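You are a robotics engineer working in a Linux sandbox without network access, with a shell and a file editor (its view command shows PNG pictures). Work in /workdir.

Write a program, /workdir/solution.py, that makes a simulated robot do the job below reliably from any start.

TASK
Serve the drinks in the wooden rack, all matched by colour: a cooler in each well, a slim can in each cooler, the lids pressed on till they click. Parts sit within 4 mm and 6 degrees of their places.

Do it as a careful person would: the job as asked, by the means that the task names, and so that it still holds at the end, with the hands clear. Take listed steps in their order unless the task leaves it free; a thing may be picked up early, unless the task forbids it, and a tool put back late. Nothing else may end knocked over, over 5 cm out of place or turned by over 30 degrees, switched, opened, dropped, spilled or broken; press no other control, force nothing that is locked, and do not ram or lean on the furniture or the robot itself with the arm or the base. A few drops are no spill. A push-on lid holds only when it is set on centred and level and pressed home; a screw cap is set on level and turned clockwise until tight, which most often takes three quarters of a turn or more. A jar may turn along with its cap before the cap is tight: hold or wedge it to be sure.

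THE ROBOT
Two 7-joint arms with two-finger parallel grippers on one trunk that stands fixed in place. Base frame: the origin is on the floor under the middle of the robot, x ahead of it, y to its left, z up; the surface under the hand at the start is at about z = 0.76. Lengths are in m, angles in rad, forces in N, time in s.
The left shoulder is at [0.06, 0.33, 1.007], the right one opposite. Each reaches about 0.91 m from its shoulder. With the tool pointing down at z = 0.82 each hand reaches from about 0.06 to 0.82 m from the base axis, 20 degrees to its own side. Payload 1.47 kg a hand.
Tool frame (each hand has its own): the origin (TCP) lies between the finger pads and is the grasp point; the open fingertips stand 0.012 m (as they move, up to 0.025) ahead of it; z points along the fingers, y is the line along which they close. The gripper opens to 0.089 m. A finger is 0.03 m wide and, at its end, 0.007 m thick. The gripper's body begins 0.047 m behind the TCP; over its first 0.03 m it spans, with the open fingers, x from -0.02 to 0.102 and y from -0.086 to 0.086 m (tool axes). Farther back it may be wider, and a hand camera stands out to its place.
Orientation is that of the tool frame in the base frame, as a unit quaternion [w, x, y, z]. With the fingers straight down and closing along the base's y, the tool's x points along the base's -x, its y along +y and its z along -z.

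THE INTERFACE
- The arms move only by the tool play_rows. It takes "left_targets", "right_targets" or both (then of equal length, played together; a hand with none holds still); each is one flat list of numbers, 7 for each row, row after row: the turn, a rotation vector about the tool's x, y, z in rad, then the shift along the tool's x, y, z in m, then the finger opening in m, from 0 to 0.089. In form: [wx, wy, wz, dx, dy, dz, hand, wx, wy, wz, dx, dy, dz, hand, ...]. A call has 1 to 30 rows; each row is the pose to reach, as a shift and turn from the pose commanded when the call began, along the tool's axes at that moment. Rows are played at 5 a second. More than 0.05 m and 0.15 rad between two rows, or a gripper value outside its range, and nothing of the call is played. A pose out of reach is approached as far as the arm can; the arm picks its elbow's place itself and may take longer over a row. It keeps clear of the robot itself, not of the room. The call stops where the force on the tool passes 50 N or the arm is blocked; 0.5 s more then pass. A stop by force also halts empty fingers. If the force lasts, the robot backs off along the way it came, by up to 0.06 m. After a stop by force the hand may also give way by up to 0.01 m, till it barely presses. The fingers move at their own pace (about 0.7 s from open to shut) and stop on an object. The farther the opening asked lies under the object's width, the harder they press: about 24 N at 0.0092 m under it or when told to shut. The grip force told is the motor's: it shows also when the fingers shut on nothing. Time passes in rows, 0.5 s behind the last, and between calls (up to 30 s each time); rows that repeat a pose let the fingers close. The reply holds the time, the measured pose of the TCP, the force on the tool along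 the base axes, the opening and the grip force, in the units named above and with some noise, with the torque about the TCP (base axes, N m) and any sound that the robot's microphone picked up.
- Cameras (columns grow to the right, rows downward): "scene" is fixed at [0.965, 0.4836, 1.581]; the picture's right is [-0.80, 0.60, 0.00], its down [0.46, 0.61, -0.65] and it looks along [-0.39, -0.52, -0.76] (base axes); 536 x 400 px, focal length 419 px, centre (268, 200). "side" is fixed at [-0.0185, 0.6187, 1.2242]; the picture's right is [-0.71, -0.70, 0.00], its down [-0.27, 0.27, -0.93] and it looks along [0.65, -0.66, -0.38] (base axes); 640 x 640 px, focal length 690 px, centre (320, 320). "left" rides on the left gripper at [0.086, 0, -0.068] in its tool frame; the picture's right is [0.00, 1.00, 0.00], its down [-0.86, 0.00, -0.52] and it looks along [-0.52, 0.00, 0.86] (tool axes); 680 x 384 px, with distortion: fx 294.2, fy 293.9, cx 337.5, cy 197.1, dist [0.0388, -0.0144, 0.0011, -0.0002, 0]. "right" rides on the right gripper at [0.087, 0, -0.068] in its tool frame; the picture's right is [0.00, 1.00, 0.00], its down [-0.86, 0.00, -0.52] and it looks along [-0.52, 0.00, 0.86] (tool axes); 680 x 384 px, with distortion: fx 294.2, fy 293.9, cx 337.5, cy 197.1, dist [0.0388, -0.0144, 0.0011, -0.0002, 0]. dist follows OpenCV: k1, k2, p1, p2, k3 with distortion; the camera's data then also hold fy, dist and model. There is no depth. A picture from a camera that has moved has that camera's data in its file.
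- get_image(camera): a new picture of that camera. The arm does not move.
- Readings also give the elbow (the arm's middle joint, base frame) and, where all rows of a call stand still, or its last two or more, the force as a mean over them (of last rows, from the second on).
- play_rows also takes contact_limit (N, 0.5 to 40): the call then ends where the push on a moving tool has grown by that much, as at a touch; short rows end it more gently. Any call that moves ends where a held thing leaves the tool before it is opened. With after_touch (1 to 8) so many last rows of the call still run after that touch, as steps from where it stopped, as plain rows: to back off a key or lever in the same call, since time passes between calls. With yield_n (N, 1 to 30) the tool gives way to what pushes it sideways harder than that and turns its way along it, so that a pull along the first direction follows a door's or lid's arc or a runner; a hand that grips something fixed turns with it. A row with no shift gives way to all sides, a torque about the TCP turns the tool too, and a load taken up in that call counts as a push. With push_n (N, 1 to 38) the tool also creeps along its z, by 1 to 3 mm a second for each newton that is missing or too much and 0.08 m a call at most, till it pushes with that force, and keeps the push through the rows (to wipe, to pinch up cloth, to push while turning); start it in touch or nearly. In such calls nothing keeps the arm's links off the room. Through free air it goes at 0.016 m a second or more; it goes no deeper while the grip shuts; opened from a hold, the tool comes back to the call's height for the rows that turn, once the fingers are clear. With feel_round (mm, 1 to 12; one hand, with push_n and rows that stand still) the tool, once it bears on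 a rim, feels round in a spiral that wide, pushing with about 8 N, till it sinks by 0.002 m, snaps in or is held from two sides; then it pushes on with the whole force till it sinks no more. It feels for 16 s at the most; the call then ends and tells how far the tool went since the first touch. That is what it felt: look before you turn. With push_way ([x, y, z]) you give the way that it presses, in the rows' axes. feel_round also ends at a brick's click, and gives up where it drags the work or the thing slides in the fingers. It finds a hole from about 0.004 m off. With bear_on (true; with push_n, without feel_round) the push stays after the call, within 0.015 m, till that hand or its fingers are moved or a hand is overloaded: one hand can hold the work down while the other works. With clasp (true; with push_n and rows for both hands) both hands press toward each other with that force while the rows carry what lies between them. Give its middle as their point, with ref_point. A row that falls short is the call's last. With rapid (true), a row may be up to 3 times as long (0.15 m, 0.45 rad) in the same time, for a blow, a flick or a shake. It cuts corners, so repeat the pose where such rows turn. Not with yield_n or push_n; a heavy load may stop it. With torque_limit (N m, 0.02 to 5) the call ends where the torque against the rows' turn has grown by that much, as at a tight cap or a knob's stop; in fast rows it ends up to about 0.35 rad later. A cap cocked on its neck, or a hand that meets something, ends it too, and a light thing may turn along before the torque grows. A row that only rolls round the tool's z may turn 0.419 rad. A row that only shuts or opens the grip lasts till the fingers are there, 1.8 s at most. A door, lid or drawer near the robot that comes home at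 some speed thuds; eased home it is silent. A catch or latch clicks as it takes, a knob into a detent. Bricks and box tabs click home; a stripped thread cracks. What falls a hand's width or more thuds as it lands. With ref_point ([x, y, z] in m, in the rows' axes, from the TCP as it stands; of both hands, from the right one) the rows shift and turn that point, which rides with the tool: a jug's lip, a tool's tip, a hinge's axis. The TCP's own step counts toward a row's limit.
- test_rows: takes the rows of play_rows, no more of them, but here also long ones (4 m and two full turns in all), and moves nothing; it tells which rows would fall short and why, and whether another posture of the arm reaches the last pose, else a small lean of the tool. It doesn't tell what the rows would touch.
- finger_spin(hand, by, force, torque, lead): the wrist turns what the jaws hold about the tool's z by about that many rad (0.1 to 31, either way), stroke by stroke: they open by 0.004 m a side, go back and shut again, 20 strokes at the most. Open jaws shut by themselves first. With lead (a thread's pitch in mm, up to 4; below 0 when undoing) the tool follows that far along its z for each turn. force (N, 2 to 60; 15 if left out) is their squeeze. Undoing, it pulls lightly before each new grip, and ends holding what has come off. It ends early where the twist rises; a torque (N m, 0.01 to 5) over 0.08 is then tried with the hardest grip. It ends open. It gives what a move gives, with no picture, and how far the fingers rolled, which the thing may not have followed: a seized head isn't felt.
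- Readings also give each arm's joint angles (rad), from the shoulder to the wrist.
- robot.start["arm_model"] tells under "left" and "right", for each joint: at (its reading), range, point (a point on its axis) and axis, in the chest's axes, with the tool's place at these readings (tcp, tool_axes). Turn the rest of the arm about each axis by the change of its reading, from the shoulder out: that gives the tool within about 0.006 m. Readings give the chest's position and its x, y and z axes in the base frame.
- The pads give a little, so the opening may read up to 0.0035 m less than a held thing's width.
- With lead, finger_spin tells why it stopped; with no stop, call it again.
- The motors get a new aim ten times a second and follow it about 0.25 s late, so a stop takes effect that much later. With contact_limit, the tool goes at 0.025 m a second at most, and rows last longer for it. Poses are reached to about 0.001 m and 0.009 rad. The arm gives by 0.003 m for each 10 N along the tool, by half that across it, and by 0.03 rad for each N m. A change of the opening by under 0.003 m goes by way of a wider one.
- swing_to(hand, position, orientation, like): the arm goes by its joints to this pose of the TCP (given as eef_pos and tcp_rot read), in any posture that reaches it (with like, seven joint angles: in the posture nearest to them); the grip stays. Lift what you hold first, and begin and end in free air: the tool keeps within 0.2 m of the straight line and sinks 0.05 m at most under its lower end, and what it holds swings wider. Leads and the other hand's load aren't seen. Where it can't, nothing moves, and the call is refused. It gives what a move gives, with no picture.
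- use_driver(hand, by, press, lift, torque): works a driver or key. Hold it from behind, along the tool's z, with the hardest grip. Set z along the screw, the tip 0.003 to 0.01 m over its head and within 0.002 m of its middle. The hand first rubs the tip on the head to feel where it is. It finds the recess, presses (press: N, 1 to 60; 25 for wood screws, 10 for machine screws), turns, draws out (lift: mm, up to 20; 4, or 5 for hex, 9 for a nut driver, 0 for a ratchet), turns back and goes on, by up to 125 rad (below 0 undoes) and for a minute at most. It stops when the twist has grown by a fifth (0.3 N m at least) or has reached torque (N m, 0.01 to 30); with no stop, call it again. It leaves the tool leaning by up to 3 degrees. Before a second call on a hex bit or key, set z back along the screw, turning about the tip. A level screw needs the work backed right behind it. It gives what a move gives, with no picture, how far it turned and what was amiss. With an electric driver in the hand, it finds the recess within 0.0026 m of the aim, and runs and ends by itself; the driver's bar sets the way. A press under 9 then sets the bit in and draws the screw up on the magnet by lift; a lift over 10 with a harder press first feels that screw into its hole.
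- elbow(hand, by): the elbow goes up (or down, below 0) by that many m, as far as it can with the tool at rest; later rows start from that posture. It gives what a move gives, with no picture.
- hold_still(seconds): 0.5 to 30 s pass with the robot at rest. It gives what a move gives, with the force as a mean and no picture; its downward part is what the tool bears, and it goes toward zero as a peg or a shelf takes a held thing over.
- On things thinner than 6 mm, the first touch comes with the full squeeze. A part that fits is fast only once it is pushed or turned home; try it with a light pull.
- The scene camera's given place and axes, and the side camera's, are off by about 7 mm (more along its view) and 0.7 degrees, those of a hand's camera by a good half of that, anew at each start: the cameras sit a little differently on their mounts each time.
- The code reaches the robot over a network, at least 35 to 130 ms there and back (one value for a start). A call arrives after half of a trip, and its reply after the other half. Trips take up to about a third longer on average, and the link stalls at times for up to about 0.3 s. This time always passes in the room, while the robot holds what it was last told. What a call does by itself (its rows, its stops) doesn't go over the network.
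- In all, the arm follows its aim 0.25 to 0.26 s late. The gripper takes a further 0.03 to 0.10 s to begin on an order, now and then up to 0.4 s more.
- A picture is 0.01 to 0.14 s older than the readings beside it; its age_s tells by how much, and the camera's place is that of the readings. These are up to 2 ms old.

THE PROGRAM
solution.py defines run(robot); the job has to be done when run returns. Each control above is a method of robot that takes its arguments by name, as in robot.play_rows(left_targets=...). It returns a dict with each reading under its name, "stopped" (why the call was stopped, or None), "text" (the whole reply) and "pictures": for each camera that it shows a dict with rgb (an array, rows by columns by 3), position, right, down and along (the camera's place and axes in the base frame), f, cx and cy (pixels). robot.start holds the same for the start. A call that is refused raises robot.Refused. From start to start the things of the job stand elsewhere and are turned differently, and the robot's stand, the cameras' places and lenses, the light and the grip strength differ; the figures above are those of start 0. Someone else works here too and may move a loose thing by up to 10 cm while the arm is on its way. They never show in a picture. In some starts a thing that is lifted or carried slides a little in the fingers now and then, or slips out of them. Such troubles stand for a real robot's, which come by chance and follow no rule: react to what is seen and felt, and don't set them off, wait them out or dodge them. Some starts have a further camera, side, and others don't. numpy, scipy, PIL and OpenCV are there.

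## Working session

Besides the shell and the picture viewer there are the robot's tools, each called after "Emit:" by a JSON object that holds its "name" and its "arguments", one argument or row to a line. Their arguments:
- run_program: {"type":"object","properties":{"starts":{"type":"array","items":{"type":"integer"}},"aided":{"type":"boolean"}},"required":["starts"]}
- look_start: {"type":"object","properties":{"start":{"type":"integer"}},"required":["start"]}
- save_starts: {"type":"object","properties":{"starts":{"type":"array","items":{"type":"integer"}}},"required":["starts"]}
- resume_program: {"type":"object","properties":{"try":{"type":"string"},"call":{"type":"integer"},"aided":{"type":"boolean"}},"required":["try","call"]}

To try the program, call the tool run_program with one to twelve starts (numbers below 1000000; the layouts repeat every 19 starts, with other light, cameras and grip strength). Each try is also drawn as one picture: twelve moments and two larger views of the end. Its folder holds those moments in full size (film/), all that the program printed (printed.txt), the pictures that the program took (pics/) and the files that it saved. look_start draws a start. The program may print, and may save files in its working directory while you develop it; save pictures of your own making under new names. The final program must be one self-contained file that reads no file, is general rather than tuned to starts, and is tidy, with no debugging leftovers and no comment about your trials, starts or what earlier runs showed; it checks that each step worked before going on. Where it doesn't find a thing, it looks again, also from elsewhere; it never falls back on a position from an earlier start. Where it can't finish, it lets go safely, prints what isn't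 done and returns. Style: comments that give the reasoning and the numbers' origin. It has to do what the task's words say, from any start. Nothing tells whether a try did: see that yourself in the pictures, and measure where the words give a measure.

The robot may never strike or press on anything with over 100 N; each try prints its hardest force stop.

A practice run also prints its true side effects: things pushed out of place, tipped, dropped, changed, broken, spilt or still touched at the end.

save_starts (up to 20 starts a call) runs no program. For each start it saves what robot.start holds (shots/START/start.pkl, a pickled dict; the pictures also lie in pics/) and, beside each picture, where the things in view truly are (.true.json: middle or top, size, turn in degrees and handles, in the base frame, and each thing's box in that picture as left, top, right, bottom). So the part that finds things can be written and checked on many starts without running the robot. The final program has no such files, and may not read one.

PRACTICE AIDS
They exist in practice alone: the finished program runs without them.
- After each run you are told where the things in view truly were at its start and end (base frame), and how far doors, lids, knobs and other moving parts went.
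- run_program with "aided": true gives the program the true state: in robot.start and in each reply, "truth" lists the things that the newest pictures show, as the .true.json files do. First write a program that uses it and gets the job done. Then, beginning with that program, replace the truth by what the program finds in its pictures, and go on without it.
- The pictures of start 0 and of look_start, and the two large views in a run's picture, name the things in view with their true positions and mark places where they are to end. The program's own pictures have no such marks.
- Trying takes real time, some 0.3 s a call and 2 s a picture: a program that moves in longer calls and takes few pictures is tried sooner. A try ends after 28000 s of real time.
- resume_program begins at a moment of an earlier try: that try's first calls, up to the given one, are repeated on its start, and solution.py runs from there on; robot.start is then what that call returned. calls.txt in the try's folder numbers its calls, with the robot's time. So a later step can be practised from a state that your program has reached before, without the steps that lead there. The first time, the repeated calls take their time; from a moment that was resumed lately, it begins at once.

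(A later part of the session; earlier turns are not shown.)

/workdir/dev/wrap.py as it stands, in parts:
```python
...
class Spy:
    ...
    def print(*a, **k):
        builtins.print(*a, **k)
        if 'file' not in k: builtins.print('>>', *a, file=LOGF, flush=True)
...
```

```bash
cd /workdir; cat src/f_plan.py src/g_arm.py
```

```text
# ---------------------------------------------------------------- planning

@dataclass(frozen=True)
class Grip:
    """A way to hold an upright part. Kept at one tilt, the part stays upright at any azimuth."""
    kind: str
    tilt: float
    ahead: float      # the part's axis lies this far beyond the TCP
    depth: float      # its top lies this far above the TCP
    cost: float

    @property
    def width(self):
        return 2 * SHAPES[self.kind].radius

    @property
    def opening(self):
        """7 mm a side takes up the errors of sight and arm, and stays narrow between neighbours."""
        return self.width + 0.014

    @property
    def slack(self):
        """How far the part can slide down and still be held: the pads end 22 mm under the TCP."""
        return self.depth + 0.022

    def pose(self, top, azimuth, lean=0.0):
        """The hand's pose on a part that is upright, or leans toward the azimuth."""
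        angles = np.stack([azimuth, np.full_like(azimuth, self.tilt - lean)], axis=-1)
        offset = self.depth * leaning(azimuth, lean) + self.ahead * leaning(azimuth, lean + np.pi / 2)
        return np.concatenate([top - offset, angles], axis=-1)

    def top(self, pose):
        return pose[..., :3] + self.depth * UP + self.ahead * level(pose[..., 3])


def grips(kind, fallen):
    """Leaning adds reach, and so does a hold near the fingertips; a deep hold is firmer."""
    if fallen:
        # Taken from above, a part on its side is upright once the fingers are nearly level.
        # Held 6 mm over its axis, it keeps the fingertips off the table.
        depths = {0.035: 0, 0.05: 0.5, 0.02: 1} if kind == "can" else {0.02: 0, 0.012: 1, 0.03: 1}
        return [Grip(kind, np.radians(tilt), 0.006, depth, cost + ((tilt - 68) / 10) ** 2)
                for tilt, (depth, cost) in itertools.product((60, 68, 76, 84), depths.items())]
    if kind == "lid":
        # The pads' lowest corner ends 3 mm above the lid's foot and 5 mm short of its axis.
        # The steepest leans keep the hand's body back from a tall thing beside the lid.
        tip = finger_tip(2 * SHAPES[kind].radius)
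        tilts = np.radians([-18, -9, 0, 8, 16, 23, 30, 37, 46, 55])
        return [Grip(kind, t, max(tip * np.sin(t) - PAD * np.cos(t) + 0.005, 0),
                     SHAPES[kind].height - 0.003 - tip * np.cos(t) - PAD * abs(np.sin(t)),
                     ((t - 0.15) / 0.2) ** 2) for t in tilts]
    # 17 mm down a can, the fingertips still clear the rim of its cooler.
    depths = {0.017: 0, 0.008: 1, 0.0: 4} if kind == "can" else {0.012: 0, 0.003: 0.7, -0.005: 3}
    leans = [(tilt, 0) for tilt in (0, 10, 20, 28, 35, 42)]
    leans += [(42, 0.008), (47, 0.008), (47, 0.014), (54, 0.014)]
    return [Grip(kind, np.radians(tilt), ahead, depth, cost + ((tilt - 15) / 20) ** 2 + (ahead / 0.007) ** 2)
            for (tilt, ahead), (depth, cost) in itertools.product(leans, depths.items())
            if ahead == 0 or depth > 0]


def hand_clearance(scene, hand, poses, openings, skip=()):
    """For each pose, the least gap round fingers, hand and forearm. Fingers ignore `skip`."""
    def placed(points):
        return poses[:, None, :3] + points @ tool_rotation(poses).transpose(0, 2, 1)
    fingers, body = np.vstack([finger_points(opening) for opening in openings]), placed(BODY_POINTS)
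    return np.min([scene.clearance(placed(fingers), skip).min(axis=1),
                   np.minimum(scene.clearance(body), body[..., 2] - TABLE).min(axis=1),
                   scene.clearance(arm_centres(hand, poses)).min(axis=1) - WRIST_RADIUS], axis=0)


def best_stance(scene, hand, grip, top, rise, axis=None):
    """The cheapest azimuth for a grip at this place, reached from `rise` above: (cost, pose).

    A fallen part, with its `axis`, leaves only one azimuth.
    """
    outward = bearing(top - shoulder(hand))
    if axis is None:
        poses = grip.pose(top, outward + np.radians(np.arange(-105, 106, 7.5)))
    else:
        # Azimuths are read between -pi and pi, and must not jump from one end to the other.
        poses = grip.pose(top, np.clip([bearing(axis)], -3.1, 3.1), np.arccos(axis[2]))
    swing = poses[:, 3] - outward
    spare = np.minimum(spare_reach(hand, poses), spare_reach(hand, shifted(poses, rise * UP)))
    # The last joint turns 3.05 rad either way. Nearly level fingers must point sideways:
    # straight ahead they would bend the wrist backward.
    possible = (spare > 0.002) & (np.abs(swing) < 2.8) & ((poses[:, 4] < 1) | (np.abs(swing) > 0.9))
    poses, swing, spare = poses[possible], swing[possible], spare[possible]
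    if not len(poses):
        return np.inf, None
    stack = [key for key, other in scene.tops.items() if apart(other, top) < 0.02]
    gap = hand_clearance(scene, hand, poses, (grip.width, grip.opening), stack)
    # Each term is 1 where it begins to matter: 9 mm of room, 12 mm of reach, 60 degrees of
    # swing, a wrist bent by 10 degrees.
    cost = (np.maximum(0.014 - gap, 0) / 0.005) ** 4 + np.maximum(0.04 - gap, 0) / 0.04
    cost += (np.maximum(0.025 - spare, 0) / 0.013) ** 2 + (swing / 1.05) ** 2
    cost += (np.maximum(0.35 - wrist_bend(hand, poses), 0) / 0.175) ** 2
    cost[gap < 0.003] = np.inf
    return cost.min(), poses[cost.argmin()]


def load_clearance(scene, grip, poses, slid=0.0):
    """For each pose, the gap round the foot of the held part."""
    shape = SHAPES[grip.kind]
    foot = shape.radius * level(np.linspace(0, 2 * np.pi, 13)) - (shape.height + slid) * UP
    return scene.clearance(grip.top(poses)[:, None] + foot).min(axis=1)


def clear_height(scene, hand, waypoints, opening, lowest, grip=None):
    """The lowest TCP height for going level through these poses.

    The hand stays 22 mm clear of everything, and what it holds 8 mm, however far it may slide.
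    """
    path = np.vstack([np.linspace(a, b, int(apart(a, b) / 0.02 + abs(a[3] - b[3]) / 0.2) + 2)
                      for a, b in zip(waypoints, waypoints[1:])])
    for z in np.arange(lowest, 1.2, 0.005):
        poses = pulled_in(hand, at_height(path, z))
        if hand_clearance(scene, hand, poses, (opening,)).min() > 0.022 and (
                not grip or load_clearance(scene, grip, poses, grip.slack).min() > 0.008):
            break
    return z


@dataclass
class Transfer:
    key: tuple
    hand: str
    grip: Grip
    pick: np.ndarray
    place: np.ndarray
    to_seat: bool
    cost: float


def insertion_depth(kind):
    """How far a part goes down from the first touch of the one below it."""
    return SHAPES[BELOW[kind]].seated + SHAPES[kind].height - SHAPES[kind].seated


def plan_transfer(scene, key, spot=None):
    """The cheapest way for one hand to bring a part to its seat, or to a spot on the table."""
    kind = key[0]
    goal = scene.seat(*key) if spot is None else spot + SHAPES[kind].height * UP
    taken = any(colour != key[1] and apart(top, goal) < 0.04 for (_, colour), top in scene.tops.items())
    if taken or (spot is None and key in scene.fallen):
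        return None
    rise = 0.025 + (insertion_depth(kind) if spot is None else 0)
    options = []
    for hand, grip in itertools.product(SIDE, grips(kind, key in scene.fallen)):
        place_cost, place = best_stance(scene, hand, grip, goal, rise)
        if np.isfinite(place_cost):
            pick_cost, pick = best_stance(scene, hand, grip, scene.tops[key], 0.04, scene.fallen.get(key))
            cost = grip.cost + pick_cost + place_cost
            options.append(Transfer(key, hand, grip, pick, place, spot is None, cost))
    rest = scene.without(key)
    for plan in sorted((plan for plan in options if np.isfinite(plan.cost)), key=lambda plan: plan.cost):
        ends = np.array([plan.pick, plan.place])
        z = clear_height(rest, plan.hand, ends, plan.grip.width, plan.place[2] + rise, plan.grip)
        # Reach shrinks with height, so the way up or down may slant toward the neighbours.
        shafts = np.linspace(ends, at_height(ends, z), 16).reshape(-1, 5)
        slanted = pulled_in(plan.hand, shafts[spare_reach(plan.hand, shafts) < 0])
        if np.all(load_clearance(rest, plan.grip, slanted) > 0.008):
            return plan
    return None


def plan_set_aside(scene, key):
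    plans = (plan_transfer(scene, key, spot) for spot in scene.free_spots(4))
    return next((plan for plan in plans if plan), None)


def choose_transfer(scene, keys):
    """The next move toward seating these parts."""
    def urgency(plan):
        # The back row is best filled first, before the hand has to lean over the front row.
        return plan.cost - 30 * scene.seat(*plan.key)[0]

    missing = [key for kind, colour in keys for key in ((kind, colour), (BELOW[kind], colour))
               if key not in scene.tops]
    keys = [key for key in keys if all(other[1] != key[1] for other in missing)]
    if not keys:
        raise Trouble("no picture shows the " + " or the ".join(map(name, missing)))
    direct = [plan for plan in (plan_transfer(scene, key) for key in keys) if plan]
    # 12 is the cost of 5 mm of room, or of several lesser drawbacks together.
    easy = [plan for plan in direct if plan.cost < 12]
    if easy:
        return min(easy, key=urgency)
    # Setting a part down on the way lets the other hand, or another grip, finish. That is
    # worth as much as a cost of 5.
    relays = [plan for plan in (plan_set_aside(scene, key) for key in keys) if plan
              and (apart(plan.pick, plan.place) > 0.1 or plan.key in scene.fallen)]
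    best = min(direct + relays, key=lambda plan: plan.cost + 5 * (not plan.to_seat), default=None)
    if best and best.cost < 25:
        return best
    # What remains is hemmed in: move the neighbour whose absence helps most.
    choices = [(best.cost, best)] if best else []
    for key, other in itertools.product(keys, scene.tops):
        if other != key and not scene.in_rack(scene.tops[other]):
            freed, aside = plan_set_aside(scene.without(other), key), None
            if freed:
                aside = plan_set_aside(scene, other)
            if aside:
                choices.append((freed.cost + aside.cost + 8, aside))
    if not choices:
        raise Trouble("no hand can get at the " + " or the ".join(map(name, keys)))
    return min(choices, key=lambda choice: choice[0])[1]


# ---------------------------------------------------------------- moving

TRAVEL = RACK + SHAPES["lid"].seated + 0.05      # an empty hand passes over every part at this height
STRETCHED = "at the end of its reach"


def eased(waypoints, step):
    """Rows that ease in and out of each leg, and stand still in the end."""
    poses = []
    for start, goal in zip(waypoints, waypoints[1:]):
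        # An eased leg peaks at 1.5 times its mean speed; a row may turn 0.15 rad.
        way = goal - start
        count = int(1.5 * max(norm(way[:3]) / step, norm(way[3:]) / 0.13)) + 1
        poses += [start + way * k * k * (3 - 2 * k) for k in np.arange(1, count + 1) / count]
    return poses + poses[-1:] * 2


class Arm:
    """One arm, its gripper and its camera.

    Rows count from the commanded pose, which is not told, so `aim` keeps track of it. Starting
    from the measured pose instead would add the joints' hunting of one move to the next.
    """

    def __init__(self, robot, hand):
        self.robot, self.hand = robot, hand
        self.mount = np.zeros(6)
        self.opening = OPEN
        self.clicks = 0
        self.read(robot.start)

    def call(self, control, **arguments):
        try:
            return getattr(self.robot, control)(**arguments)
        except self.robot.Refused as refusal:
            raise Trouble(f"the robot refused {control} ({refusal})") from None

    def read(self, reply, aim=None):
        """Takes in a reply. Unless the call ran through to a known aim, the measured pose is it."""
        w, x, y, z = reply[f"{self.hand}_tcp_rot"]
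        self.axes = Rotation.from_quat([x, y, z, w]).as_matrix()
        closing = self.axes[:, 1]
        self.pose = np.array([*reply[f"{self.hand}_eef_pos"], np.arctan2(closing[0], -closing[1]),
                              np.arctan2(self.axes[2, 0], -self.axes[2, 2])])
        self.width = reply[f"{self.hand}_grip_width"]
        self.force = np.array(reply.get(f"{self.hand}_mean force", reply[f"{self.hand}_force"]))
        self.joints = np.array(reply[f"{self.hand}_joint angles"])
        text = reply.get("text", "")
        self.stopped = reply.get("stopped") or (STRETCHED if "out of reach" in text else None)
        self.clicks += any(line.startswith("heard") and ("snap" in line or "click" in line)
                           for line in text.splitlines())
        if aim is None or self.stopped:
            aim, self.checks = (self.pose, self.axes), 0
        self.aim, self.aim_axes = aim

    def play(self, poses, **options):
        rows = [[*turn_between(self.aim_axes, tool_rotation(pose)),
                 *(pose[:3] - self.aim[:3]) @ self.aim_axes, self.opening] for pose in poses]
        return self.call("play_rows", **{f"{self.hand}_targets": np.ravel(rows).tolist()}, **options)

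    def follow(self, poses, **options):
        """Plays one row for each pose, 30 to a call. Returns whether all were played."""
        for chunk in np.array_split(poses, -(-len(poses) // 30)):
            self.read(self.play(chunk, **options), (chunk[-1], tool_rotation(chunk[-1])))
            if self.stopped and "left the tool" in self.stopped:
                raise Trouble(f"the {self.hand} hand lost what it held")
            if self.stopped:
                return False
        say('   e',(self.pose-self.aim)*1000,'roll %.1f'%(self.axes[2,1]*1000))  #DEV
        return True

    def settle(self):
        """Moves `aim` toward the measured pose: a running mean over the last four rests."""
        self.checks = min(self.checks + 1, 4)
        self.aim = self.aim + (self.pose - self.aim) / self.checks
        self.aim_axes = self.aim_axes @ turn(turn_between(self.aim_axes, self.axes) / self.checks)

    def move(self, *waypoints, step=0.04):
        """Through free air. If the arm stalls at full stretch, it goes again, further in."""
        for spare in (0.006, 0.015):
            if self.follow(pulled_in(self.hand, eased([self.aim, *waypoints], step), spare)):
                return self.settle()
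            if self.stopped != STRETCHED:
                break
        raise Trouble(f"the {self.hand} hand was {self.stopped}")

    def creep(self, goal, limit, step=0.005):
        """A slow, straight move that ends at a touch of `limit`. Returns whether it got there."""
        count = int(max(norm(goal[:3] - self.aim[:3]) / step, norm(goal[3:] - self.aim[3:]) / 0.03)) + 1
        poses = pulled_in(self.hand, np.linspace(self.aim, goal, count + 1)[1:], spare=0.0015)
        return self.follow(poses, contact_limit=limit)

    def set_opening(self, opening):
        self.opening = min(opening, OPEN)
        reply = self.call("play_rows", **{f"{self.hand}_targets": [0.0] * 6 + [self.opening]})
        self.read(reply, (self.aim, self.aim_axes))

    def is_holding(self):
        """Whether something keeps the fingers from closing as far as they were told."""
        self.pause(1.0)
        return self.width > self.opening + 0.004

    def pause(self, seconds):
        self.read(self.call("hold_still", seconds=seconds), (self.aim, self.aim_axes))

    def push(self, force, **options):
        """Presses straight down from where the tool stands."""
        self.read(self.play([self.aim] * 3, push_n=force, push_way=(-UP @ self.aim_axes).tolist(), **options))
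        # A push leaves the commanded pose a centimetre off the tool. A touch makes them one again.
        if not self.stopped:
            self.creep(shifted(self.aim, -0.003 * UP), 2, step=0.001)

    def look(self):
        picture = self.call("get_image", camera=self.hand)["pictures"][self.hand]
        return View(picture, self.mount, self.pose[:3], self.axes, self.width)

    def rest_pose(self):
        """Drawn back to its own side and high, out of the other arm's way and view."""
        return np.array([0.36, 0.38 * SIDE[self.hand], 1.14, 0.0, 0.3])

    def is_wound(self):
        """Near an upright upper arm or a straight wrist, the roll joints can drift toward their ends."""
        return np.abs(self.joints[[0, 2]]).max() > 1.0 or abs(self.joints[4]) > 2.0 or self.joints[5] < 0

    def unwind(self):
        """Swings to the rest pose with every roll joint mid-range, so it can turn either way."""
        pose = self.rest_pose()
        x, y, z, w = Rotation.from_matrix(tool_rotation(pose)).as_quat()
        # A swing that is refused moves nothing, and the arm can still work from where it is.
        with contextlib.suppress(Trouble):
            self.read(self.call("swing_to", hand=self.hand, position=pose[:3].tolist(),
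                                orientation=[w, x, y, z], like=[0, -0.6, 0, 2.2, 0, 1.0, 0]))

    def rest(self):
        pose = self.rest_pose()
        try:
            if norm(self.pose - pose) > 0.05:
                self.move(at_height(self.aim, max(self.aim[2], 1.0)), pose)
        except Trouble:
            # A joint at its end bars the straight way, but not a swing.
            if self.stopped != STRETCHED or self.pose[2] < TRAVEL - 0.005:
                raise
        if self.stopped or self.is_wound():
            self.unwind()


# Where the left camera goes for a survey (x, y, z, azimuth and tilt in degrees); the right one
# mirrors it. Neighbours make stereo pairs, and the spread of angles shows the mounting errors.
SURVEY = [(0.42, 0.36, 1.19, 0, 25), (0.54, 0.38, 1.20, 25, 31), (0.66, 0.38, 1.19, -10, 31),
          (0.77, 0.30, 1.16, 20, 45), (0.68, 0.24, 1.18, -25, 25), (0.77, 0.14, 1.16, -20, 40),
          (0.68, 0.08, 1.18, -20, 31), (0.62, 0.04, 1.22, -5, 42), (0.58, 0.08, 1.16, -75, 20),
          (0.55, 0.22, 1.20, -15, 35), (0.45, 0.08, 1.19, -35, 31), (0.43, 0.22, 1.17, -70, 15)]


# Each further survey is shifted, so that what was hidden or in glare may show.
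SURVEY_SHIFTS = [(0, 0.04, 0), (-0.03, 0.0, 0.02), (0.01, 0.08, -0.02), (-0.06, 0.05, 0.04)]


def survey_views(arms, number):
    views = []
    for arm in arms:
        arm.opening = OPEN
        for other in arms:
            other.rest()
        side = SIDE[arm.hand]
        for x, y, z, azimuth, tilt in SURVEY:
            pose = np.array([x, side * y, z, *np.radians([side * azimuth, tilt])])
            arm.move(shifted(pose, SURVEY_SHIFTS[number % len(SURVEY_SHIFTS)] - camera_offset(pose)))
            views.append(arm.look())
    return views
```

```bash
cd /workdir; cat src/z_job.py
```

```text
# ---------------------------------------------------------------- the job

SQUEEZE = 0.012                                  # asked this far under a part's width, the grip is full
MOST_SETBACKS = 6                                # for one colour
MOST_MOVES = 60                                  # twelve would do if nothing were in the way


class Astray(Trouble):
    def __init__(self, key):
        super().__init__(f"the {name(key)} does not show where it should be")
        self.key = key


def locate(view, kind, top):
    """One picture's measure of a top that should be within 5 mm of `top`, or None."""
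    found = sight(view, kind, top - SHAPES[kind].bevel * UP, 0.005)
    # A finger may hide half of it. From 0.2 m, 6 % in size is 12 mm in height.
    return found if found and found.support > 0.4 and abs(found.scale - 1) < 0.06 else None


def in_plain_view(view, scene, key):
    """Whether nearly all of a thing's top lies in the picture, with nothing before it."""
    top = scene.tops[key]
    rim = top + (SHAPES[key[0]].radius + 0.003) * level(np.linspace(0, 2 * np.pi, 16, endpoint=False))
    rays = rim[:, None] + np.linspace(0.05, 0.8, 30)[:, None] * (view.position - rim)[:, None]
    free = scene.without(key).clearance(rays).min(axis=1) > 0.002
    steep = unit(view.position - top)[2] > 0.7
    return steep and np.mean(free & (view.labels_at(rim[None])[0] != UNSEEN)) > 0.9


def sighting_pose(grip, pose, seat, radius):
    """The pose, set back so far that a seat of this radius shows 8 mm beyond the held part."""
    held, camera, radius = SHAPES[grip.kind], camera_offset(pose), radius + 0.008
    lead = camera @ level(pose[3])
    edge, over = grip.ahead + held.radius - lead, camera[2] - grip.depth
    drop = pose[2] + camera[2] - seat[2]
    nearest = drop * max(edge / over, edge / (over + held.height)) + radius
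    # The picture's upper border lies 2 degrees beyond the line of the fingers.
    beyond = max(nearest, min(0, drop * np.tan(grip.tilt + 0.035) - radius))
    return shifted(pose, (grip.ahead - lead - beyond) * level(pose[3]))


class Job:
    def __init__(self, robot):
        self.arms = {hand: Arm(robot, hand) for hand in SIDE}
        self.scene = None
        self.surveys = 0
        self.calibrated = False
        self.clicked = set()        # colours whose lid is fast
        self.vouched = set()        # things that one picture missed, but a survey found unmoved
        self.setbacks = collections.Counter()

    # ---- looking

    def survey(self):
        views = survey_views(list(self.arms.values()), self.surveys)
        self.surveys += 1
        self.calibrated = self.calibrated or calibrate_on(views, [arm.mount for arm in self.arms.values()])
        self.scene = Scene(views)
        say('found',len(self.scene.tops),[(k,(p-TRUE(k))*1000) for k,p in self.scene.tops.items() if norm(p-TRUE(k))>0.002])  #DEV

    def confirm(self, key, seen):
        if not seen and key not in self.vouched:
            raise Astray(key)

    def measure(self, view, key):
        """Corrects a thing's place by a picture from above it."""
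        found = locate(view, key[0], self.scene.tops[key])
        say('measure',key,found and ('moved',(found.centre-self.scene.tops[key])[:2]*1000,'err',(found.centre-TRUE(key))[:2]*1000,'size %.1f sup %.2f'%((found.height_by_size()-found.centre[2])*1000,found.support)))  #DEV
        self.confirm(key, found)
        if found:
            self.scene.tops[key] = at_height(found.centre, self.scene.tops[key][2])

    def go_over(self, arm, pose):
        """Brings the empty hand over everything to this pose's place, and stays high."""
        z = clear_height(self.scene, arm.hand, [arm.aim, pose], OPEN, max(TRAVEL, pose[2]))
        arm.move(at_height(arm.aim, max(z, arm.aim[2])), at_height(pose, z))

    def look_down(self, arm, top, azimuth, tilt, height=0.07):
        """A picture from straight above a top, where an error in its height does not shift it."""
        look = np.array([*top[:2], max(TRAVEL, top[2] + height), azimuth, np.clip(tilt, 0.3, 0.95)])
        self.go_over(arm, shifted(look, -across(camera_offset(look), UP)))
        return arm.look()

    def take_turn(self, hand):
        """The other arm stands back while this one works."""
        for arm in self.arms.values():
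            if arm.hand != hand or arm.is_wound():
                arm.rest()
        return self.arms[hand]

    # ---- handling

    def reach_for(self, arm, key, pose):
        # 5 N is well above the force readings' noise of 1 N.
        if not arm.creep(pose, 5, step=0.008):
            raise Trouble(f"the hand touched something on its way to the {name(key)}")

    def close_on(self, arm, key, grip):
        arm.set_opening(grip.width - SQUEEZE)
        # The pads give by up to 3.5 mm.
        if not -0.004 < arm.width - grip.width < 0.003:
            arm.set_opening(grip.opening)
            raise Trouble(f"the fingers did not close on the {name(key)}")
        self.vouched.discard(key)
        self.scene.fallen.pop(key, None)
        del self.scene.tops[key]

    def pick(self, arm, plan):
        """Closes the fingers on an upright part. Returns the grip as it really came about."""
        key, kind, scene = plan.key, plan.key[0], self.scene
        view = self.look_down(arm, scene.tops[key], *plan.pick[3:])
        for other, top in scene.tops.items():
            loose = other not in (key, *scene.fallen) and not scene.in_rack(top)
            if loose and in_plain_view(view, scene, other):
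                self.confirm(other, locate(view, other[0], top))
        self.measure(view, key)
        top = scene.tops[key]
        pose = plan.grip.pose(top, plan.pick[3])
        arm.opening = plan.grip.opening
        self.go_over(arm, pose)
        # Loose things may be moved at any time: look once more before the fingers go round the
        # part, and again before they close.
        for goal in (at_height(pose, top[2] + 0.04), pose):
            self.reach_for(arm, key, goal)
            self.confirm(key, stands_at(arm.look(), kind, top))
        self.close_on(arm, key, plan.grip)
        offset = top - arm.pose[:3]
        return Grip(kind, arm.pose[4], offset @ level(arm.pose[3]), offset[2], 0)

    def pick_fallen(self, arm, plan):
        """Takes a part on its side, and lifts it so high that it can swing upright over the others."""
        arm.opening = plan.grip.opening
        self.go_over(arm, plan.pick)
        for goal in (shifted(plan.pick, 0.04 * UP), plan.pick):
            self.reach_for(arm, plan.key, goal)
        self.close_on(arm, plan.key, plan.grip)
        # Turning before leaning keeps the wrist from passing through straight.
        lifted, turned = (at_height(pose, TRAVEL + 0.09) for pose in (plan.pick, [*plan.place[:4], 0.3]))
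        arm.move(shifted(plan.pick, 0.04 * UP), lifted, turned, step=0.03)
        return plan.grip

    def seat(self, arm, key, grip, place):
        """Brings the held part over the one below it, aims by a last picture, and puts it home."""
        (kind, colour), scene = key, self.scene
        below, shape = (BELOW[kind], colour), SHAPES[kind]
        z = max(place[2] + insertion_depth(kind) + 0.025, arm.pose[2] + 0.03)
        # The height sets the place to look from, and the way there sets the height.
        for _ in range(2):
            look = sighting_pose(grip, at_height(place, z), scene.tops[below], SHAPES[below[0]].radius)
            z = clear_height(scene, arm.hand, [arm.pose, look, place], grip.width, z, grip)
        arm.move(at_height(arm.aim, z), at_height(look, z), step=0.03)
        view = arm.look()
        rim = grip.top(arm.pose) + shape.radius * level(np.linspace(0, 6, 20))
        view.hide(np.vstack([rim, rim - shape.height * UP]))
        self.measure(view, below)
        place = grip.pose(scene.seat(*key), place[3])
        arm.move(at_height(place, z), step=0.03)
        if not (self.press_lid(arm, place) if kind == "lid" else self.insert(arm, grip, place)):
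            arm.creep(at_height(arm.aim, z), 8)
            raise Trouble(f"the {name(key)} did not go home")
        if kind == "lid":
            self.clicked.add(colour)
        self.let_go(arm, key, grip, scene.seat(*key))

    def insert(self, arm, grip, place):
        """Lowers a cooler or a can till it stands on its floor. Returns whether it does."""
        mouth = insertion_depth(grip.kind)

        def is_home():
            # A part that is caught stops in the top quarter of its hole. One that has slid down
            # in the fingers stops the hand early too, but then its rim shows at the right height.
            say('inserted',(arm.pose-place)*1000)  #DEV
            if arm.pose[2] - place[2] < 0.4 * mouth:
                return True
            rim = held_height(arm.look(), grip.kind, grip.top(arm.pose))
            say('rim %.1f'%((rim-grip.top(place)[2])*1000))  #DEV
            return rim - grip.top(place)[2] < 0.35 * mouth

        if arm.creep(shifted(place, (mouth + 0.004) * UP), 4, step=0.008):
            arm.creep(shifted(place, -0.005 * UP), 10, step=0.004)
        # Feeling round may drag the rack, so a plain push comes first.
        for options in ({}, {"feel_round": 4}, {"feel_round": 8}):
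            if is_home():
                return True
            arm.push(12, **options)
        return is_home()

    def press_lid(self, arm, place):
        """Presses the held lid on, harder and feeling round if need be. Returns whether it is fast."""
        before = arm.clicks
        # A lid snaps on at 10 to 15 N. Much more than 20 N would push it through the fingers.
        if arm.creep(shifted(place, 0.016 * UP), 4, step=0.008):
            arm.creep(shifted(place, -0.012 * UP), 10, step=0.002)
        for options in ({}, {"feel_round": 4}):
            say('inserted',(arm.pose-place)*1000)  #DEV
            if arm.clicks == before:
                arm.push(20, **options)
        if arm.clicks > before:
            return True
        # With no click heard, a light pull tells: a lid that is fast lifts its can (2.6 N).
        pressed = arm.aim
        arm.move(shifted(pressed, 0.012 * UP), step=0.005)
        arm.pause(1.5)
        if arm.force[2] > -1.3:
            return False
        arm.creep(shifted(pressed, -0.004 * UP), 5, step=0.003)
        return True

    def set_down(self, arm, key, grip, place):
        """Stands the held part on the table."""
        z = clear_height(self.scene, arm.hand, [arm.pose, place], grip.width, arm.pose[2] + 0.03, grip)
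        arm.move(at_height(arm.aim, z), at_height(place, z), step=0.03)
        if arm.creep(shifted(place, 0.015 * UP), 3, step=0.008):
            arm.creep(shifted(place, -0.012 * UP), 3, step=0.003)
        if arm.pose[2] - place[2] > grip.slack + 0.003:
            raise Trouble(f"the {name(key)} stopped short of the table")
        self.let_go(arm, key, grip, grip.top(place))

    def let_go(self, arm, key, grip, top):
        """Opens, rises clear, and sees that the part has stayed."""
        arm.set_opening(grip.opening)
        arm.creep(at_height(arm.aim, max(top[2] + 0.032, arm.aim[2] + 0.01)), 8)
        self.scene.tops[key] = top
        self.measure(self.look_down(arm, top, *arm.aim[3:]), key)

    def transfer(self, plan):
        arm, grip = self.take_turn(plan.hand), plan.grip
        say('pick',plan.key,plan.hand,'tilt %.0f'%np.degrees(plan.grip.tilt),'cost %.1f'%plan.cost,plan.to_seat)  #DEV
        try:
            grip = (self.pick_fallen if plan.key in self.scene.fallen else self.pick)(arm, plan)
            place = grip.pose(plan.grip.top(plan.place), plan.place[3])
            (self.seat if plan.to_seat else self.set_down)(arm, plan.key, grip, place)
        except Trouble:
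            self.withdraw(arm, plan, grip)
            raise

    def withdraw(self, arm, plan, grip):
        """After a trouble: puts what the hand holds on the table, or back, and rises straight up."""
        stances = (best_stance(self.scene, arm.hand, grip, spot + SHAPES[grip.kind].height * UP, 0.04)
                   for spot in self.scene.free_spots(6))
        places = [place for cost, place in stances if np.isfinite(cost)][:2] + [plan.pick]
        while arm.is_holding():
            with contextlib.suppress(Trouble):
                if places:
                    self.set_down(arm, plan.key, grip, places.pop(0))
                else:
                    arm.creep(at_height(arm.aim, TABLE), 3)
                    break
        arm.set_opening(max(grip.opening, arm.opening))
        arm.creep(at_height(arm.aim, max(arm.aim[2], TRAVEL)), 8, step=0.008)

    # ---- the whole

    def is_done(self, key):
        return bool(self.scene) and self.scene.is_placed(*key) and (key[0] != "lid" or key[1] in self.clicked)

    def pending(self):
        """The parts of the first step that is still open, but for colours that were given up."""
        steps = ([(kind, colour) for colour in COLOURS if self.setbacks[colour] < MOST_SETBACKS
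                  and not self.is_done((kind, colour))] for kind in BELOW)
        return next((keys for keys in steps if keys), [])

    def inspect(self):
        """A last look at each finished drink: later work might have disturbed it."""
        for key in (("lid", colour) for colour in COLOURS):
            if self.is_done(key):
                top = self.scene.tops[key]
                arm = self.take_turn("left" if top[1] > 0.05 else "right")
                self.measure(self.look_down(arm, top, bearing(top - shoulder(arm.hand)), 0.5), key)

    def serve(self):
        for arm in self.arms.values():
            arm.unwind()
        self.survey()
        for _ in range(MOST_MOVES):
            keys = self.pending()
            try:
                if keys:
                    plan = choose_transfer(self.scene, keys)
                    keys = [plan.key]
                    self.transfer(plan)
                else:
                    self.inspect()
                    if not self.pending():
                        return
            except Trouble as trouble:
                print(f"Looking again: {trouble}.")
                self.setbacks.update(colour for _, colour in keys)
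                if sum(self.setbacks.values())>16: raise Trouble('dev limit')  #DEV
                before = self.scene.tops
                self.survey()
                if isinstance(trouble, Astray) and trouble.key in self.scene.tops:
                    if norm(self.scene.tops[trouble.key] - before[trouble.key]) < 0.004:
                        self.vouched.add(trouble.key)


def run(robot):
    job = Job(robot)
    try:
        job.serve()
        for arm in job.arms.values():
            arm.rest()
    except Trouble as trouble:
        print(f"Had to stop: {trouble}.")
    undone = [name(key) for key in itertools.product(BELOW, COLOURS) if not job.is_done(key)]
    print("Not in place: " + ", ".join(undone) + "." if undone else "All four drinks are served.")
```

View /workdir/runs/039_start421/film.png

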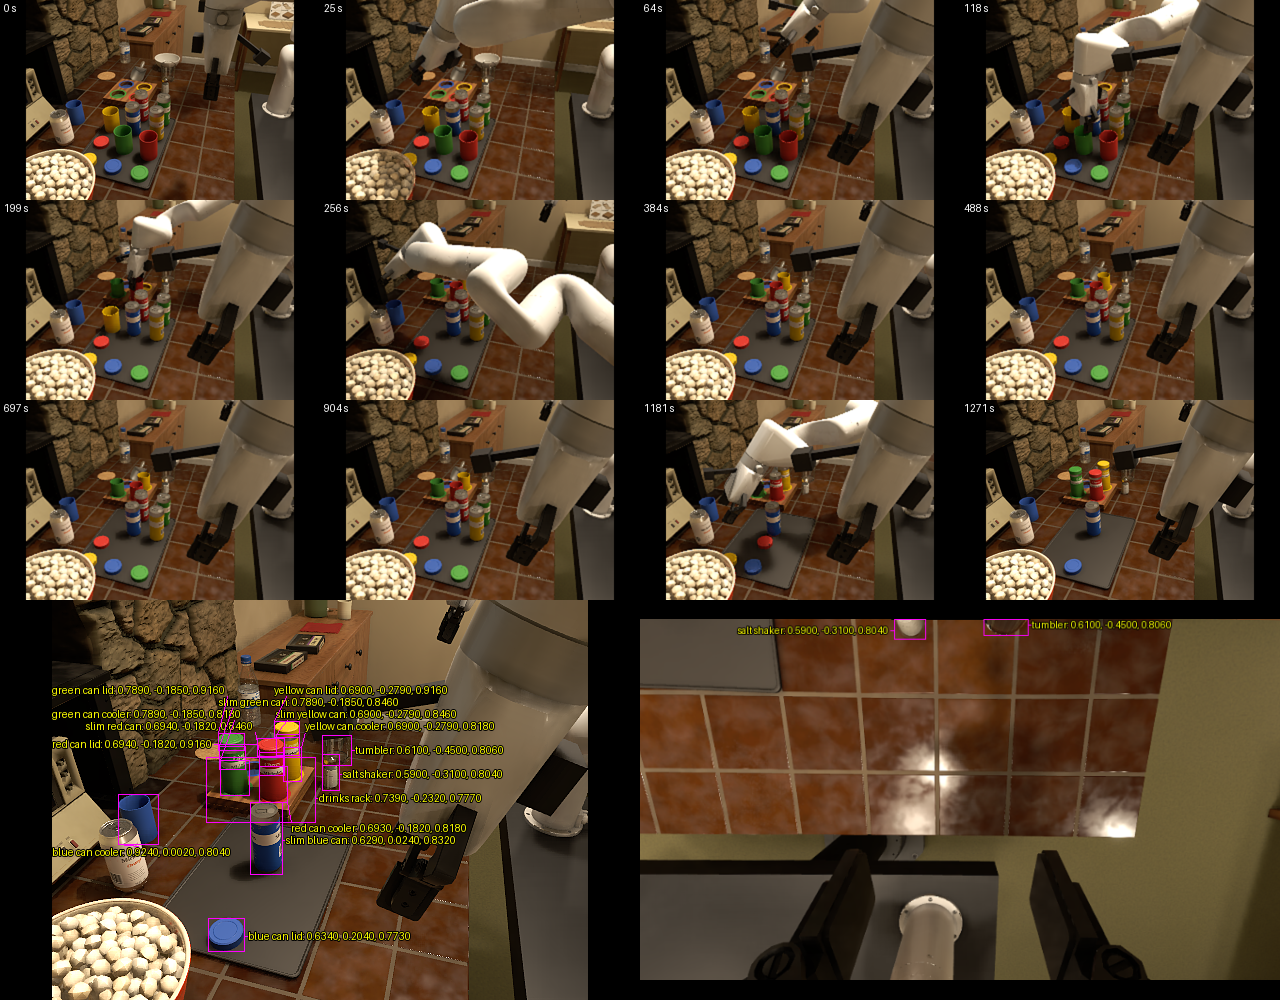

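```bash
cd /workdir; sed -n 125,215p runs/039_start421/calls.txt | cut -c1-220; cat dev/pm.py; cat dev/m_peek.py; ls runs/039_start421/pics | head -90 | tr '\n' ' '
```

```text
125 283.2 s play_rows
126 283.4 s get_image
127 286.1 s play_rows
128 286.2 s get_image
129 288.6 s play_rows
130 288.8 s get_image
131 291.8 s play_rows
132 291.9 s get_image
133 294.4 s play_rows
134 294.5 s get_image
135 296.6 s play_rows
136 296.7 s get_image
137 298.6 s play_rows
138 298.7 s get_image
139 302.8 s play_rows
140 302.9 s get_image
141 306.7 s play_rows
142 306.9 s get_image
143 309.3 s play_rows
144 309.4 s get_image
145 312.1 s play_rows
146 312.2 s get_image
147 316.5 s play_rows
148 317.9 s play_rows
149 318.0 s get_image
150 320.4 s play_rows
151 320.6 s get_image
152 323.2 s play_rows
153 323.4 s get_image
154 325.8 s play_rows
155 325.9 s get_image
156 329.0 s play_rows
157 329.1 s get_image
158 331.7 s play_rows
159 331.8 s get_image
160 333.9 s play_rows
161 334.0 s get_image
162 335.9 s play_rows
163 336.0 s get_image
164 340.0 s play_rows
165 340.1 s get_image
166 343.8 s play_rows
167 344.0 s get_image
168 346.4 s play_rows
169 346.6 s get_image
170 349.2 s play_rows
171 349.4 s get_image
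172 383.6 s play_rows
173 385.4 s play_rows
174 385.6 s get_image
175 387.8 s play_rows
176 387.9 s get_image
177 390.6 s play_rows
178 390.7 s get_image
179 393.2 s play_rows
180 393.3 s get_image
181 396.4 s play_rows
182 396.5 s get_image
183 399.0 s play_rows
184 399.1 s get_image
185 401.2 s play_rows
186 401.3 s get_image
187 403.2 s play_rows
188 403.3 s get_image
189 407.4 s play_rows
190 407.5 s get_image
191 411.2 s play_rows
192 411.3 s get_image
193 413.8 s play_rows
194 413.9 s get_image
195 416.6 s play_rows
196 416.7 s get_image
197 420.9 s play_rows
198 423.0 s play_rows
199 423.1 s get_image
200 425.4 s play_rows
201 425.5 s get_image
202 428.1 s play_rows
203 428.3 s get_image
204 430.7 s play_rows
205 430.8 s get_image
206 433.9 s play_rows
207 434.0 s get_image
208 436.5 s play_rows
209 436.6 s get_image
210 438.7 s play_rows
211 438.8 s get_image
212 440.7 s play_rows
213 440.8 s get_image
214 444.9 s play_rows
215 445.0 s get_image
import sys, cv2, numpy as np, json
run=sys.argv[1]; ims=[]
import glob
for n in sys.argv[2:]:
    f=glob.glob(f'/workdir/runs/{run}/pics/{int(n):03d}_*.png')[0]
    im=cv2.imread(f); im=((im/255.)**0.7*255).astype(np.uint8)
    out=np.zeros((384,680,3),np.uint8); im=im[:384,:680]; out[:im.shape[0],:im.shape[1]]=im
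    j=json.load(open(f[:-3]+'json'))
    cv2.putText(out,f.split('/')[-1]+' '+str(np.round(j['position'],3)),(5,15),0,0.5,(255,255,255)); ims.append(out)
while len(ims)%2: ims.append(ims[0]*0)
cv2.imwrite('/workdir/dev/a.png',np.vstack([np.hstack(ims[i:i+2]) for i in range(0,len(ims),2)]))


def run(robot):
    for hand in ("right",):
        r = robot.hold_still(seconds=0.5)
        r2 = robot.get_image(camera=hand)
        r3 = robot.get_image(camera="scene")
        print(r["text"])
        for t in r2["truth"]:
            if "blue" in t["name"]: print({k: v for k, v in t.items() if k != "box"})
000_left.json 000_left.png 000_right.json 000_right.png 000_scene.json 000_scene.png 000_side.json 000_side.png 005_left.json 005_left.png 007_left.json 007_left.png 010_left.json 010_left.png 012_left.json 012_left.png 015_left.json 015_left.png 017_left.json 017_left.png 019_left.json 019_left.png 022_left.json 022_left.png 025_left.json 025_left.png 027_left.json 027_left.png 030_left.json 030_left.png 032_left.json 032_left.png 036_right.json 036_right.png 038_right.json 038_right.png 041_right.json 041_right.png 043_right.json 043_right.png 046_right.json 046_right.png 048_right.json 048_right.png 050_right.json 050_right.png 053_right.json 053_right.png 055_right.json 055_right.png 058_right.json 058_right.png 060_right.json 060_right.png 063_right.json 063_right.png 066_right.json 066_right.png 070_right.json 070_right.png 072_right.json 072_right.png 076_right.json 076_right.png 081_right.json 081_right.png 084_right.json 084_right.png 091_right.json 091_right.png 094_right.json 094_right.png 097_right.json 097_right.png 099_right.json 099_right.png 103_right.json 103_right.png 111_right.json 111_right.png 114_right.json 114_right.png 117_right.json 117_right.png 119_right.json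 119_right.png 123_right.json 123_right.png 131_right.json 131_right.png 
```

```bash
cd /workdir; sed -n 100,126p runs/039_start421/calls.txt | cut -c1-220 | tr '\n' ';'; echo; ls runs/039_start421/pics | grep png | sed -n 44,62p | tr '\n' ' '
```

```text
100 228.3 s play_rows;101 228.5 s get_image;102 230.2 s play_rows;103 236.2 s play_rows;104 238.5 s play_rows;105 239.9 s play_rows;106 242.2 s play_rows;107 244.4 s play_rows;108 244.6 s get_image;109 249.9 s play_rows;110 256.2 s play_rows;111 256.3 s get_image;112 258.0 s play_rows;113 262.1 s play_rows;114 262.2 s get_image;115 264.7 s play_rows;116 264.8 s get_image;117 265.9 s play_rows;118 269.2 s play_rows;119 270.9 s hold_still;120 272.2 s play_rows;121 273.0 s play_rows;122 279.3 s play_rows;123 280.9 s play_rows;124 281.0 s get_image;125 283.2 s play_rows;126 283.4 s get_image;
123_right.png 131_right.png 135_left.png 138_left.png 140_left.png 149_left.png 151_left.png 154_left.png 156_left.png 158_left.png 160_left.png 162_left.png 164_left.png 167_left.png 169_left.png 171_left.png 173_left.png 176_right.png 179_right.png 
```

```bash
cd /workdir; python3 dev/pm.py 039_start421 135 138 140 149; cat dev/build.sh; cat dev/wrap.py 2>/dev/null | head -80; ls dev
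```

```text
#!/bin/bash
# build.sh [final | main-file]
cd /workdir
if [ "$1" = final ]; then cat src/[a-z]_*.py | grep -v '#DEV' > solution.py
elif [ -n "$1" ]; then cat src/[a-z]_*.py $1 dev/wrap.py > solution.py
else cat src/[a-z]_*.py dev/wrap.py > solution.py; fi
python3 -m py_compile solution.py && wc -l solution.py


# ======== dev wrapper (not part of the final program)
import pickle, time as _time
np.set_printoptions(precision=1, suppress=True, linewidth=250)
LOGF = None
def say(*a):
    print(*a, file=LOGF, flush=True)
def true_things(r):
    T = {}
    for t in r.get('truth', []) or []:
        n = t['name'].split()
        if n[0] == 'slim': T['can', n[1]] = t
        elif n[-1] in ('cooler', 'lid'): T[n[-1], n[0]] = t
    return T
class Spy:
    def __init__(s, robot):
        s.r = robot; s.rack = np.zeros(2); s.start = robot.start; s.Refused = robot.Refused; s.log = []; s.last = robot.start; s.n = 0; s.T = true_things(robot.start); s.t0 = _time.time()
    def __getattr__(s, name):
        f = getattr(s.r, name)
        def call(**kw):
            s.n += 1
            try: r = f(**kw)
            except s.Refused as e:
                say(s.n, name, 'REFUSED', e); raise
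            s.T.update(true_things(r))
            if name == 'get_image':
                s.log.append((s.n, kw['camera'], r, {k: v for k, v in s.last.items() if k not in ('pictures', 'truth', 'arm_model')}))
                say(s.n, 'pic', len(s.log) - 1, kw['camera'])
            elif name == 'test_rows': say(s.n, 'test', r['text'])
            else:
                s.last = r
                h = kw.get('hand') or ('left' if 'left_targets' in kw else 'right')
                w, x, y, z = r[h + '_tcp_rot']; R = Rotation.from_quat([x, y, z, w]).as_matrix(); p = np.array(r[h + '_eef_pos'])
                extra = [l for l in r['text'].split('\n') if l and not l.startswith(('left_', 'right_', 'chest', 'time_s')) and 'allow a turn' not in l and l != r['stopped']]
                near = ''
                for k, t in true_things(r).items():
                    c = np.array(t['centre']); top = c + [0, 0, SHAPES[k[0]].height / 2]
                    if norm(top - p) < 0.045 or norm(c - p) < 0.045:
                        az = np.arctan2(R[0, 1], -R[1, 1]); near += f" [{k[1]} {k[0]} rel {turn([0, 0, -az]) @ (top - p) * 1000} tilt {t['tilt']}]"
                for t in r.get('truth', []) or []:
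                    if t['name'] == 'drinks rack':
                        c = np.array(t['centre'][:2])
                        if norm(c - getattr(s, 'rack', c + 1)) > 0.0007: near += f' RACK {c * 1000} {t["yaw"]}'; s.rack = c
                opts = {k: v for k, v in kw.items() if not k.endswith('targets') and k not in ('hand', 'orientation', 'like', 'position')}
                st = (r['stopped'] or '')
                st = 'TOUCH' if 'changed by as much' in st else st
                say(s.n, h[0].upper(), len(kw.get(h + '_targets', [])) // 7, 't%.0f' % r['time_s'], p * 1000, 'az%.0f t%.1f' % (np.degrees(np.arctan2(R[0, 1], -R[1, 1])), np.degrees(np.arctan2(R[2, 0], -R[2, 2]))),
                    'F', np.array(r[h + '_force']), 'g%.1f/%.0f' % (r[h + '_grip_width'] * 1000, r[h + '_finger_force']), 'e%.2f q%s' % (r[h + '_elbow'][2], np.array(r[h + '_joint angles'])), opts or '', st, [e for e in extra if 'changed by as much' not in e] or '', near)
            return r
        return call
_run = run
def run(robot):
    global LOGF, SPY, print
    LOGF = open('log.txt', 'w'); SPY = Spy(robot)
    import builtins, traceback
    def print(*a, **k):
        builtins.print(*a, **k)
        if 'file' not in k: builtins.print('>>', *a, file=LOGF, flush=True)
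    try: _run(SPY)
    except Exception: print(traceback.format_exc())
    finally:
        say('real time', round(_time.time() - SPY.t0), 'cpu', round(_time.process_time()))
        pickle.dump(SPY.log, open('log.pkl', 'wb'))
def TRUE(key):
    t = SPY.T.get(key)
    return np.r_[t['centre'][:2], t['foot_top_z'][1]] if t else np.full(3, np.nan)
a.png
an.py
atgrip.pkl
atgrip.py
b.png
build.sh
ed.py
f.sh
fallen.pkl
fallen_sc.pkl
final_016.py
final_031.py
final_039.py
g.sh
geom.py
inhand.pkl
inhand.py
kin0.py
layouts.py
lg.sh
lib0.py
lib1.py
load.py
m0.png
m1.png
m_deaf.py
m_drop.py
m_ins.py
m_peek.py
m_push.py
m_steep.py
m_survey.py
m_unwind.py
m_vouch.py
mont.py
pm.py
sc117_0.pkl
sc117_24.pkl
sc117_61.pkl
src_v012
src_v020
stats.py
summ.py
t1.py
t10.py
t11.py
t12.py
t13.py
t14.py
t15.py
t16.py
t17.py
t18.py
t19.py
t2.py
t20.py
t21.py
t22.py
t23.py
t24.py
t25.py
t26.py
t3.py
t30.py
t31.py
t32.py
t33.py
t34.py
t35.py
t36.py
t37.py
t38.py
t39.py
t4.py
t5.py
t6.py
t7.py
t8.py
t9.py
wrap.py
```

View /workdir/dev/a.png

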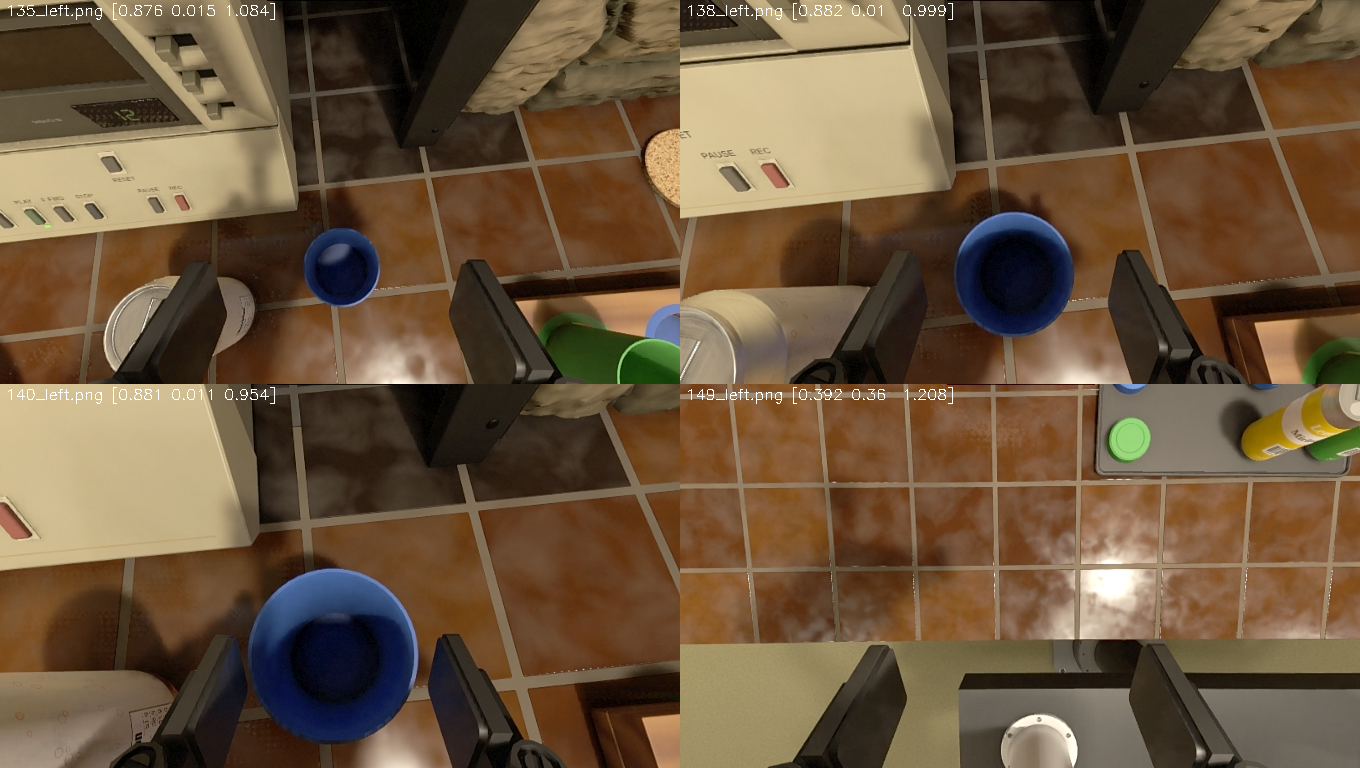

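```bash
cd /workdir; cat > dev/m_peek2.py <<'EOF'


def run(robot):
    s = robot.start
    print(s.get("text", ""))
    r2 = robot.get_image(camera="left")
    for t in r2["truth"]:
        if "blue can cooler" in t["name"]: print({k: v for k, v in t.items() if k != "box"})
    r = robot.hold_still(seconds=1.5)
    r2 = robot.get_image(camera="left")
    for t in r2["truth"]:
        if "blue can cooler" in t["name"]: print({k: v for k, v in t.items() if k != "box"})
EOF
bash dev/build.sh dev/m_peek2.py
```

```text
1575 solution.py
```

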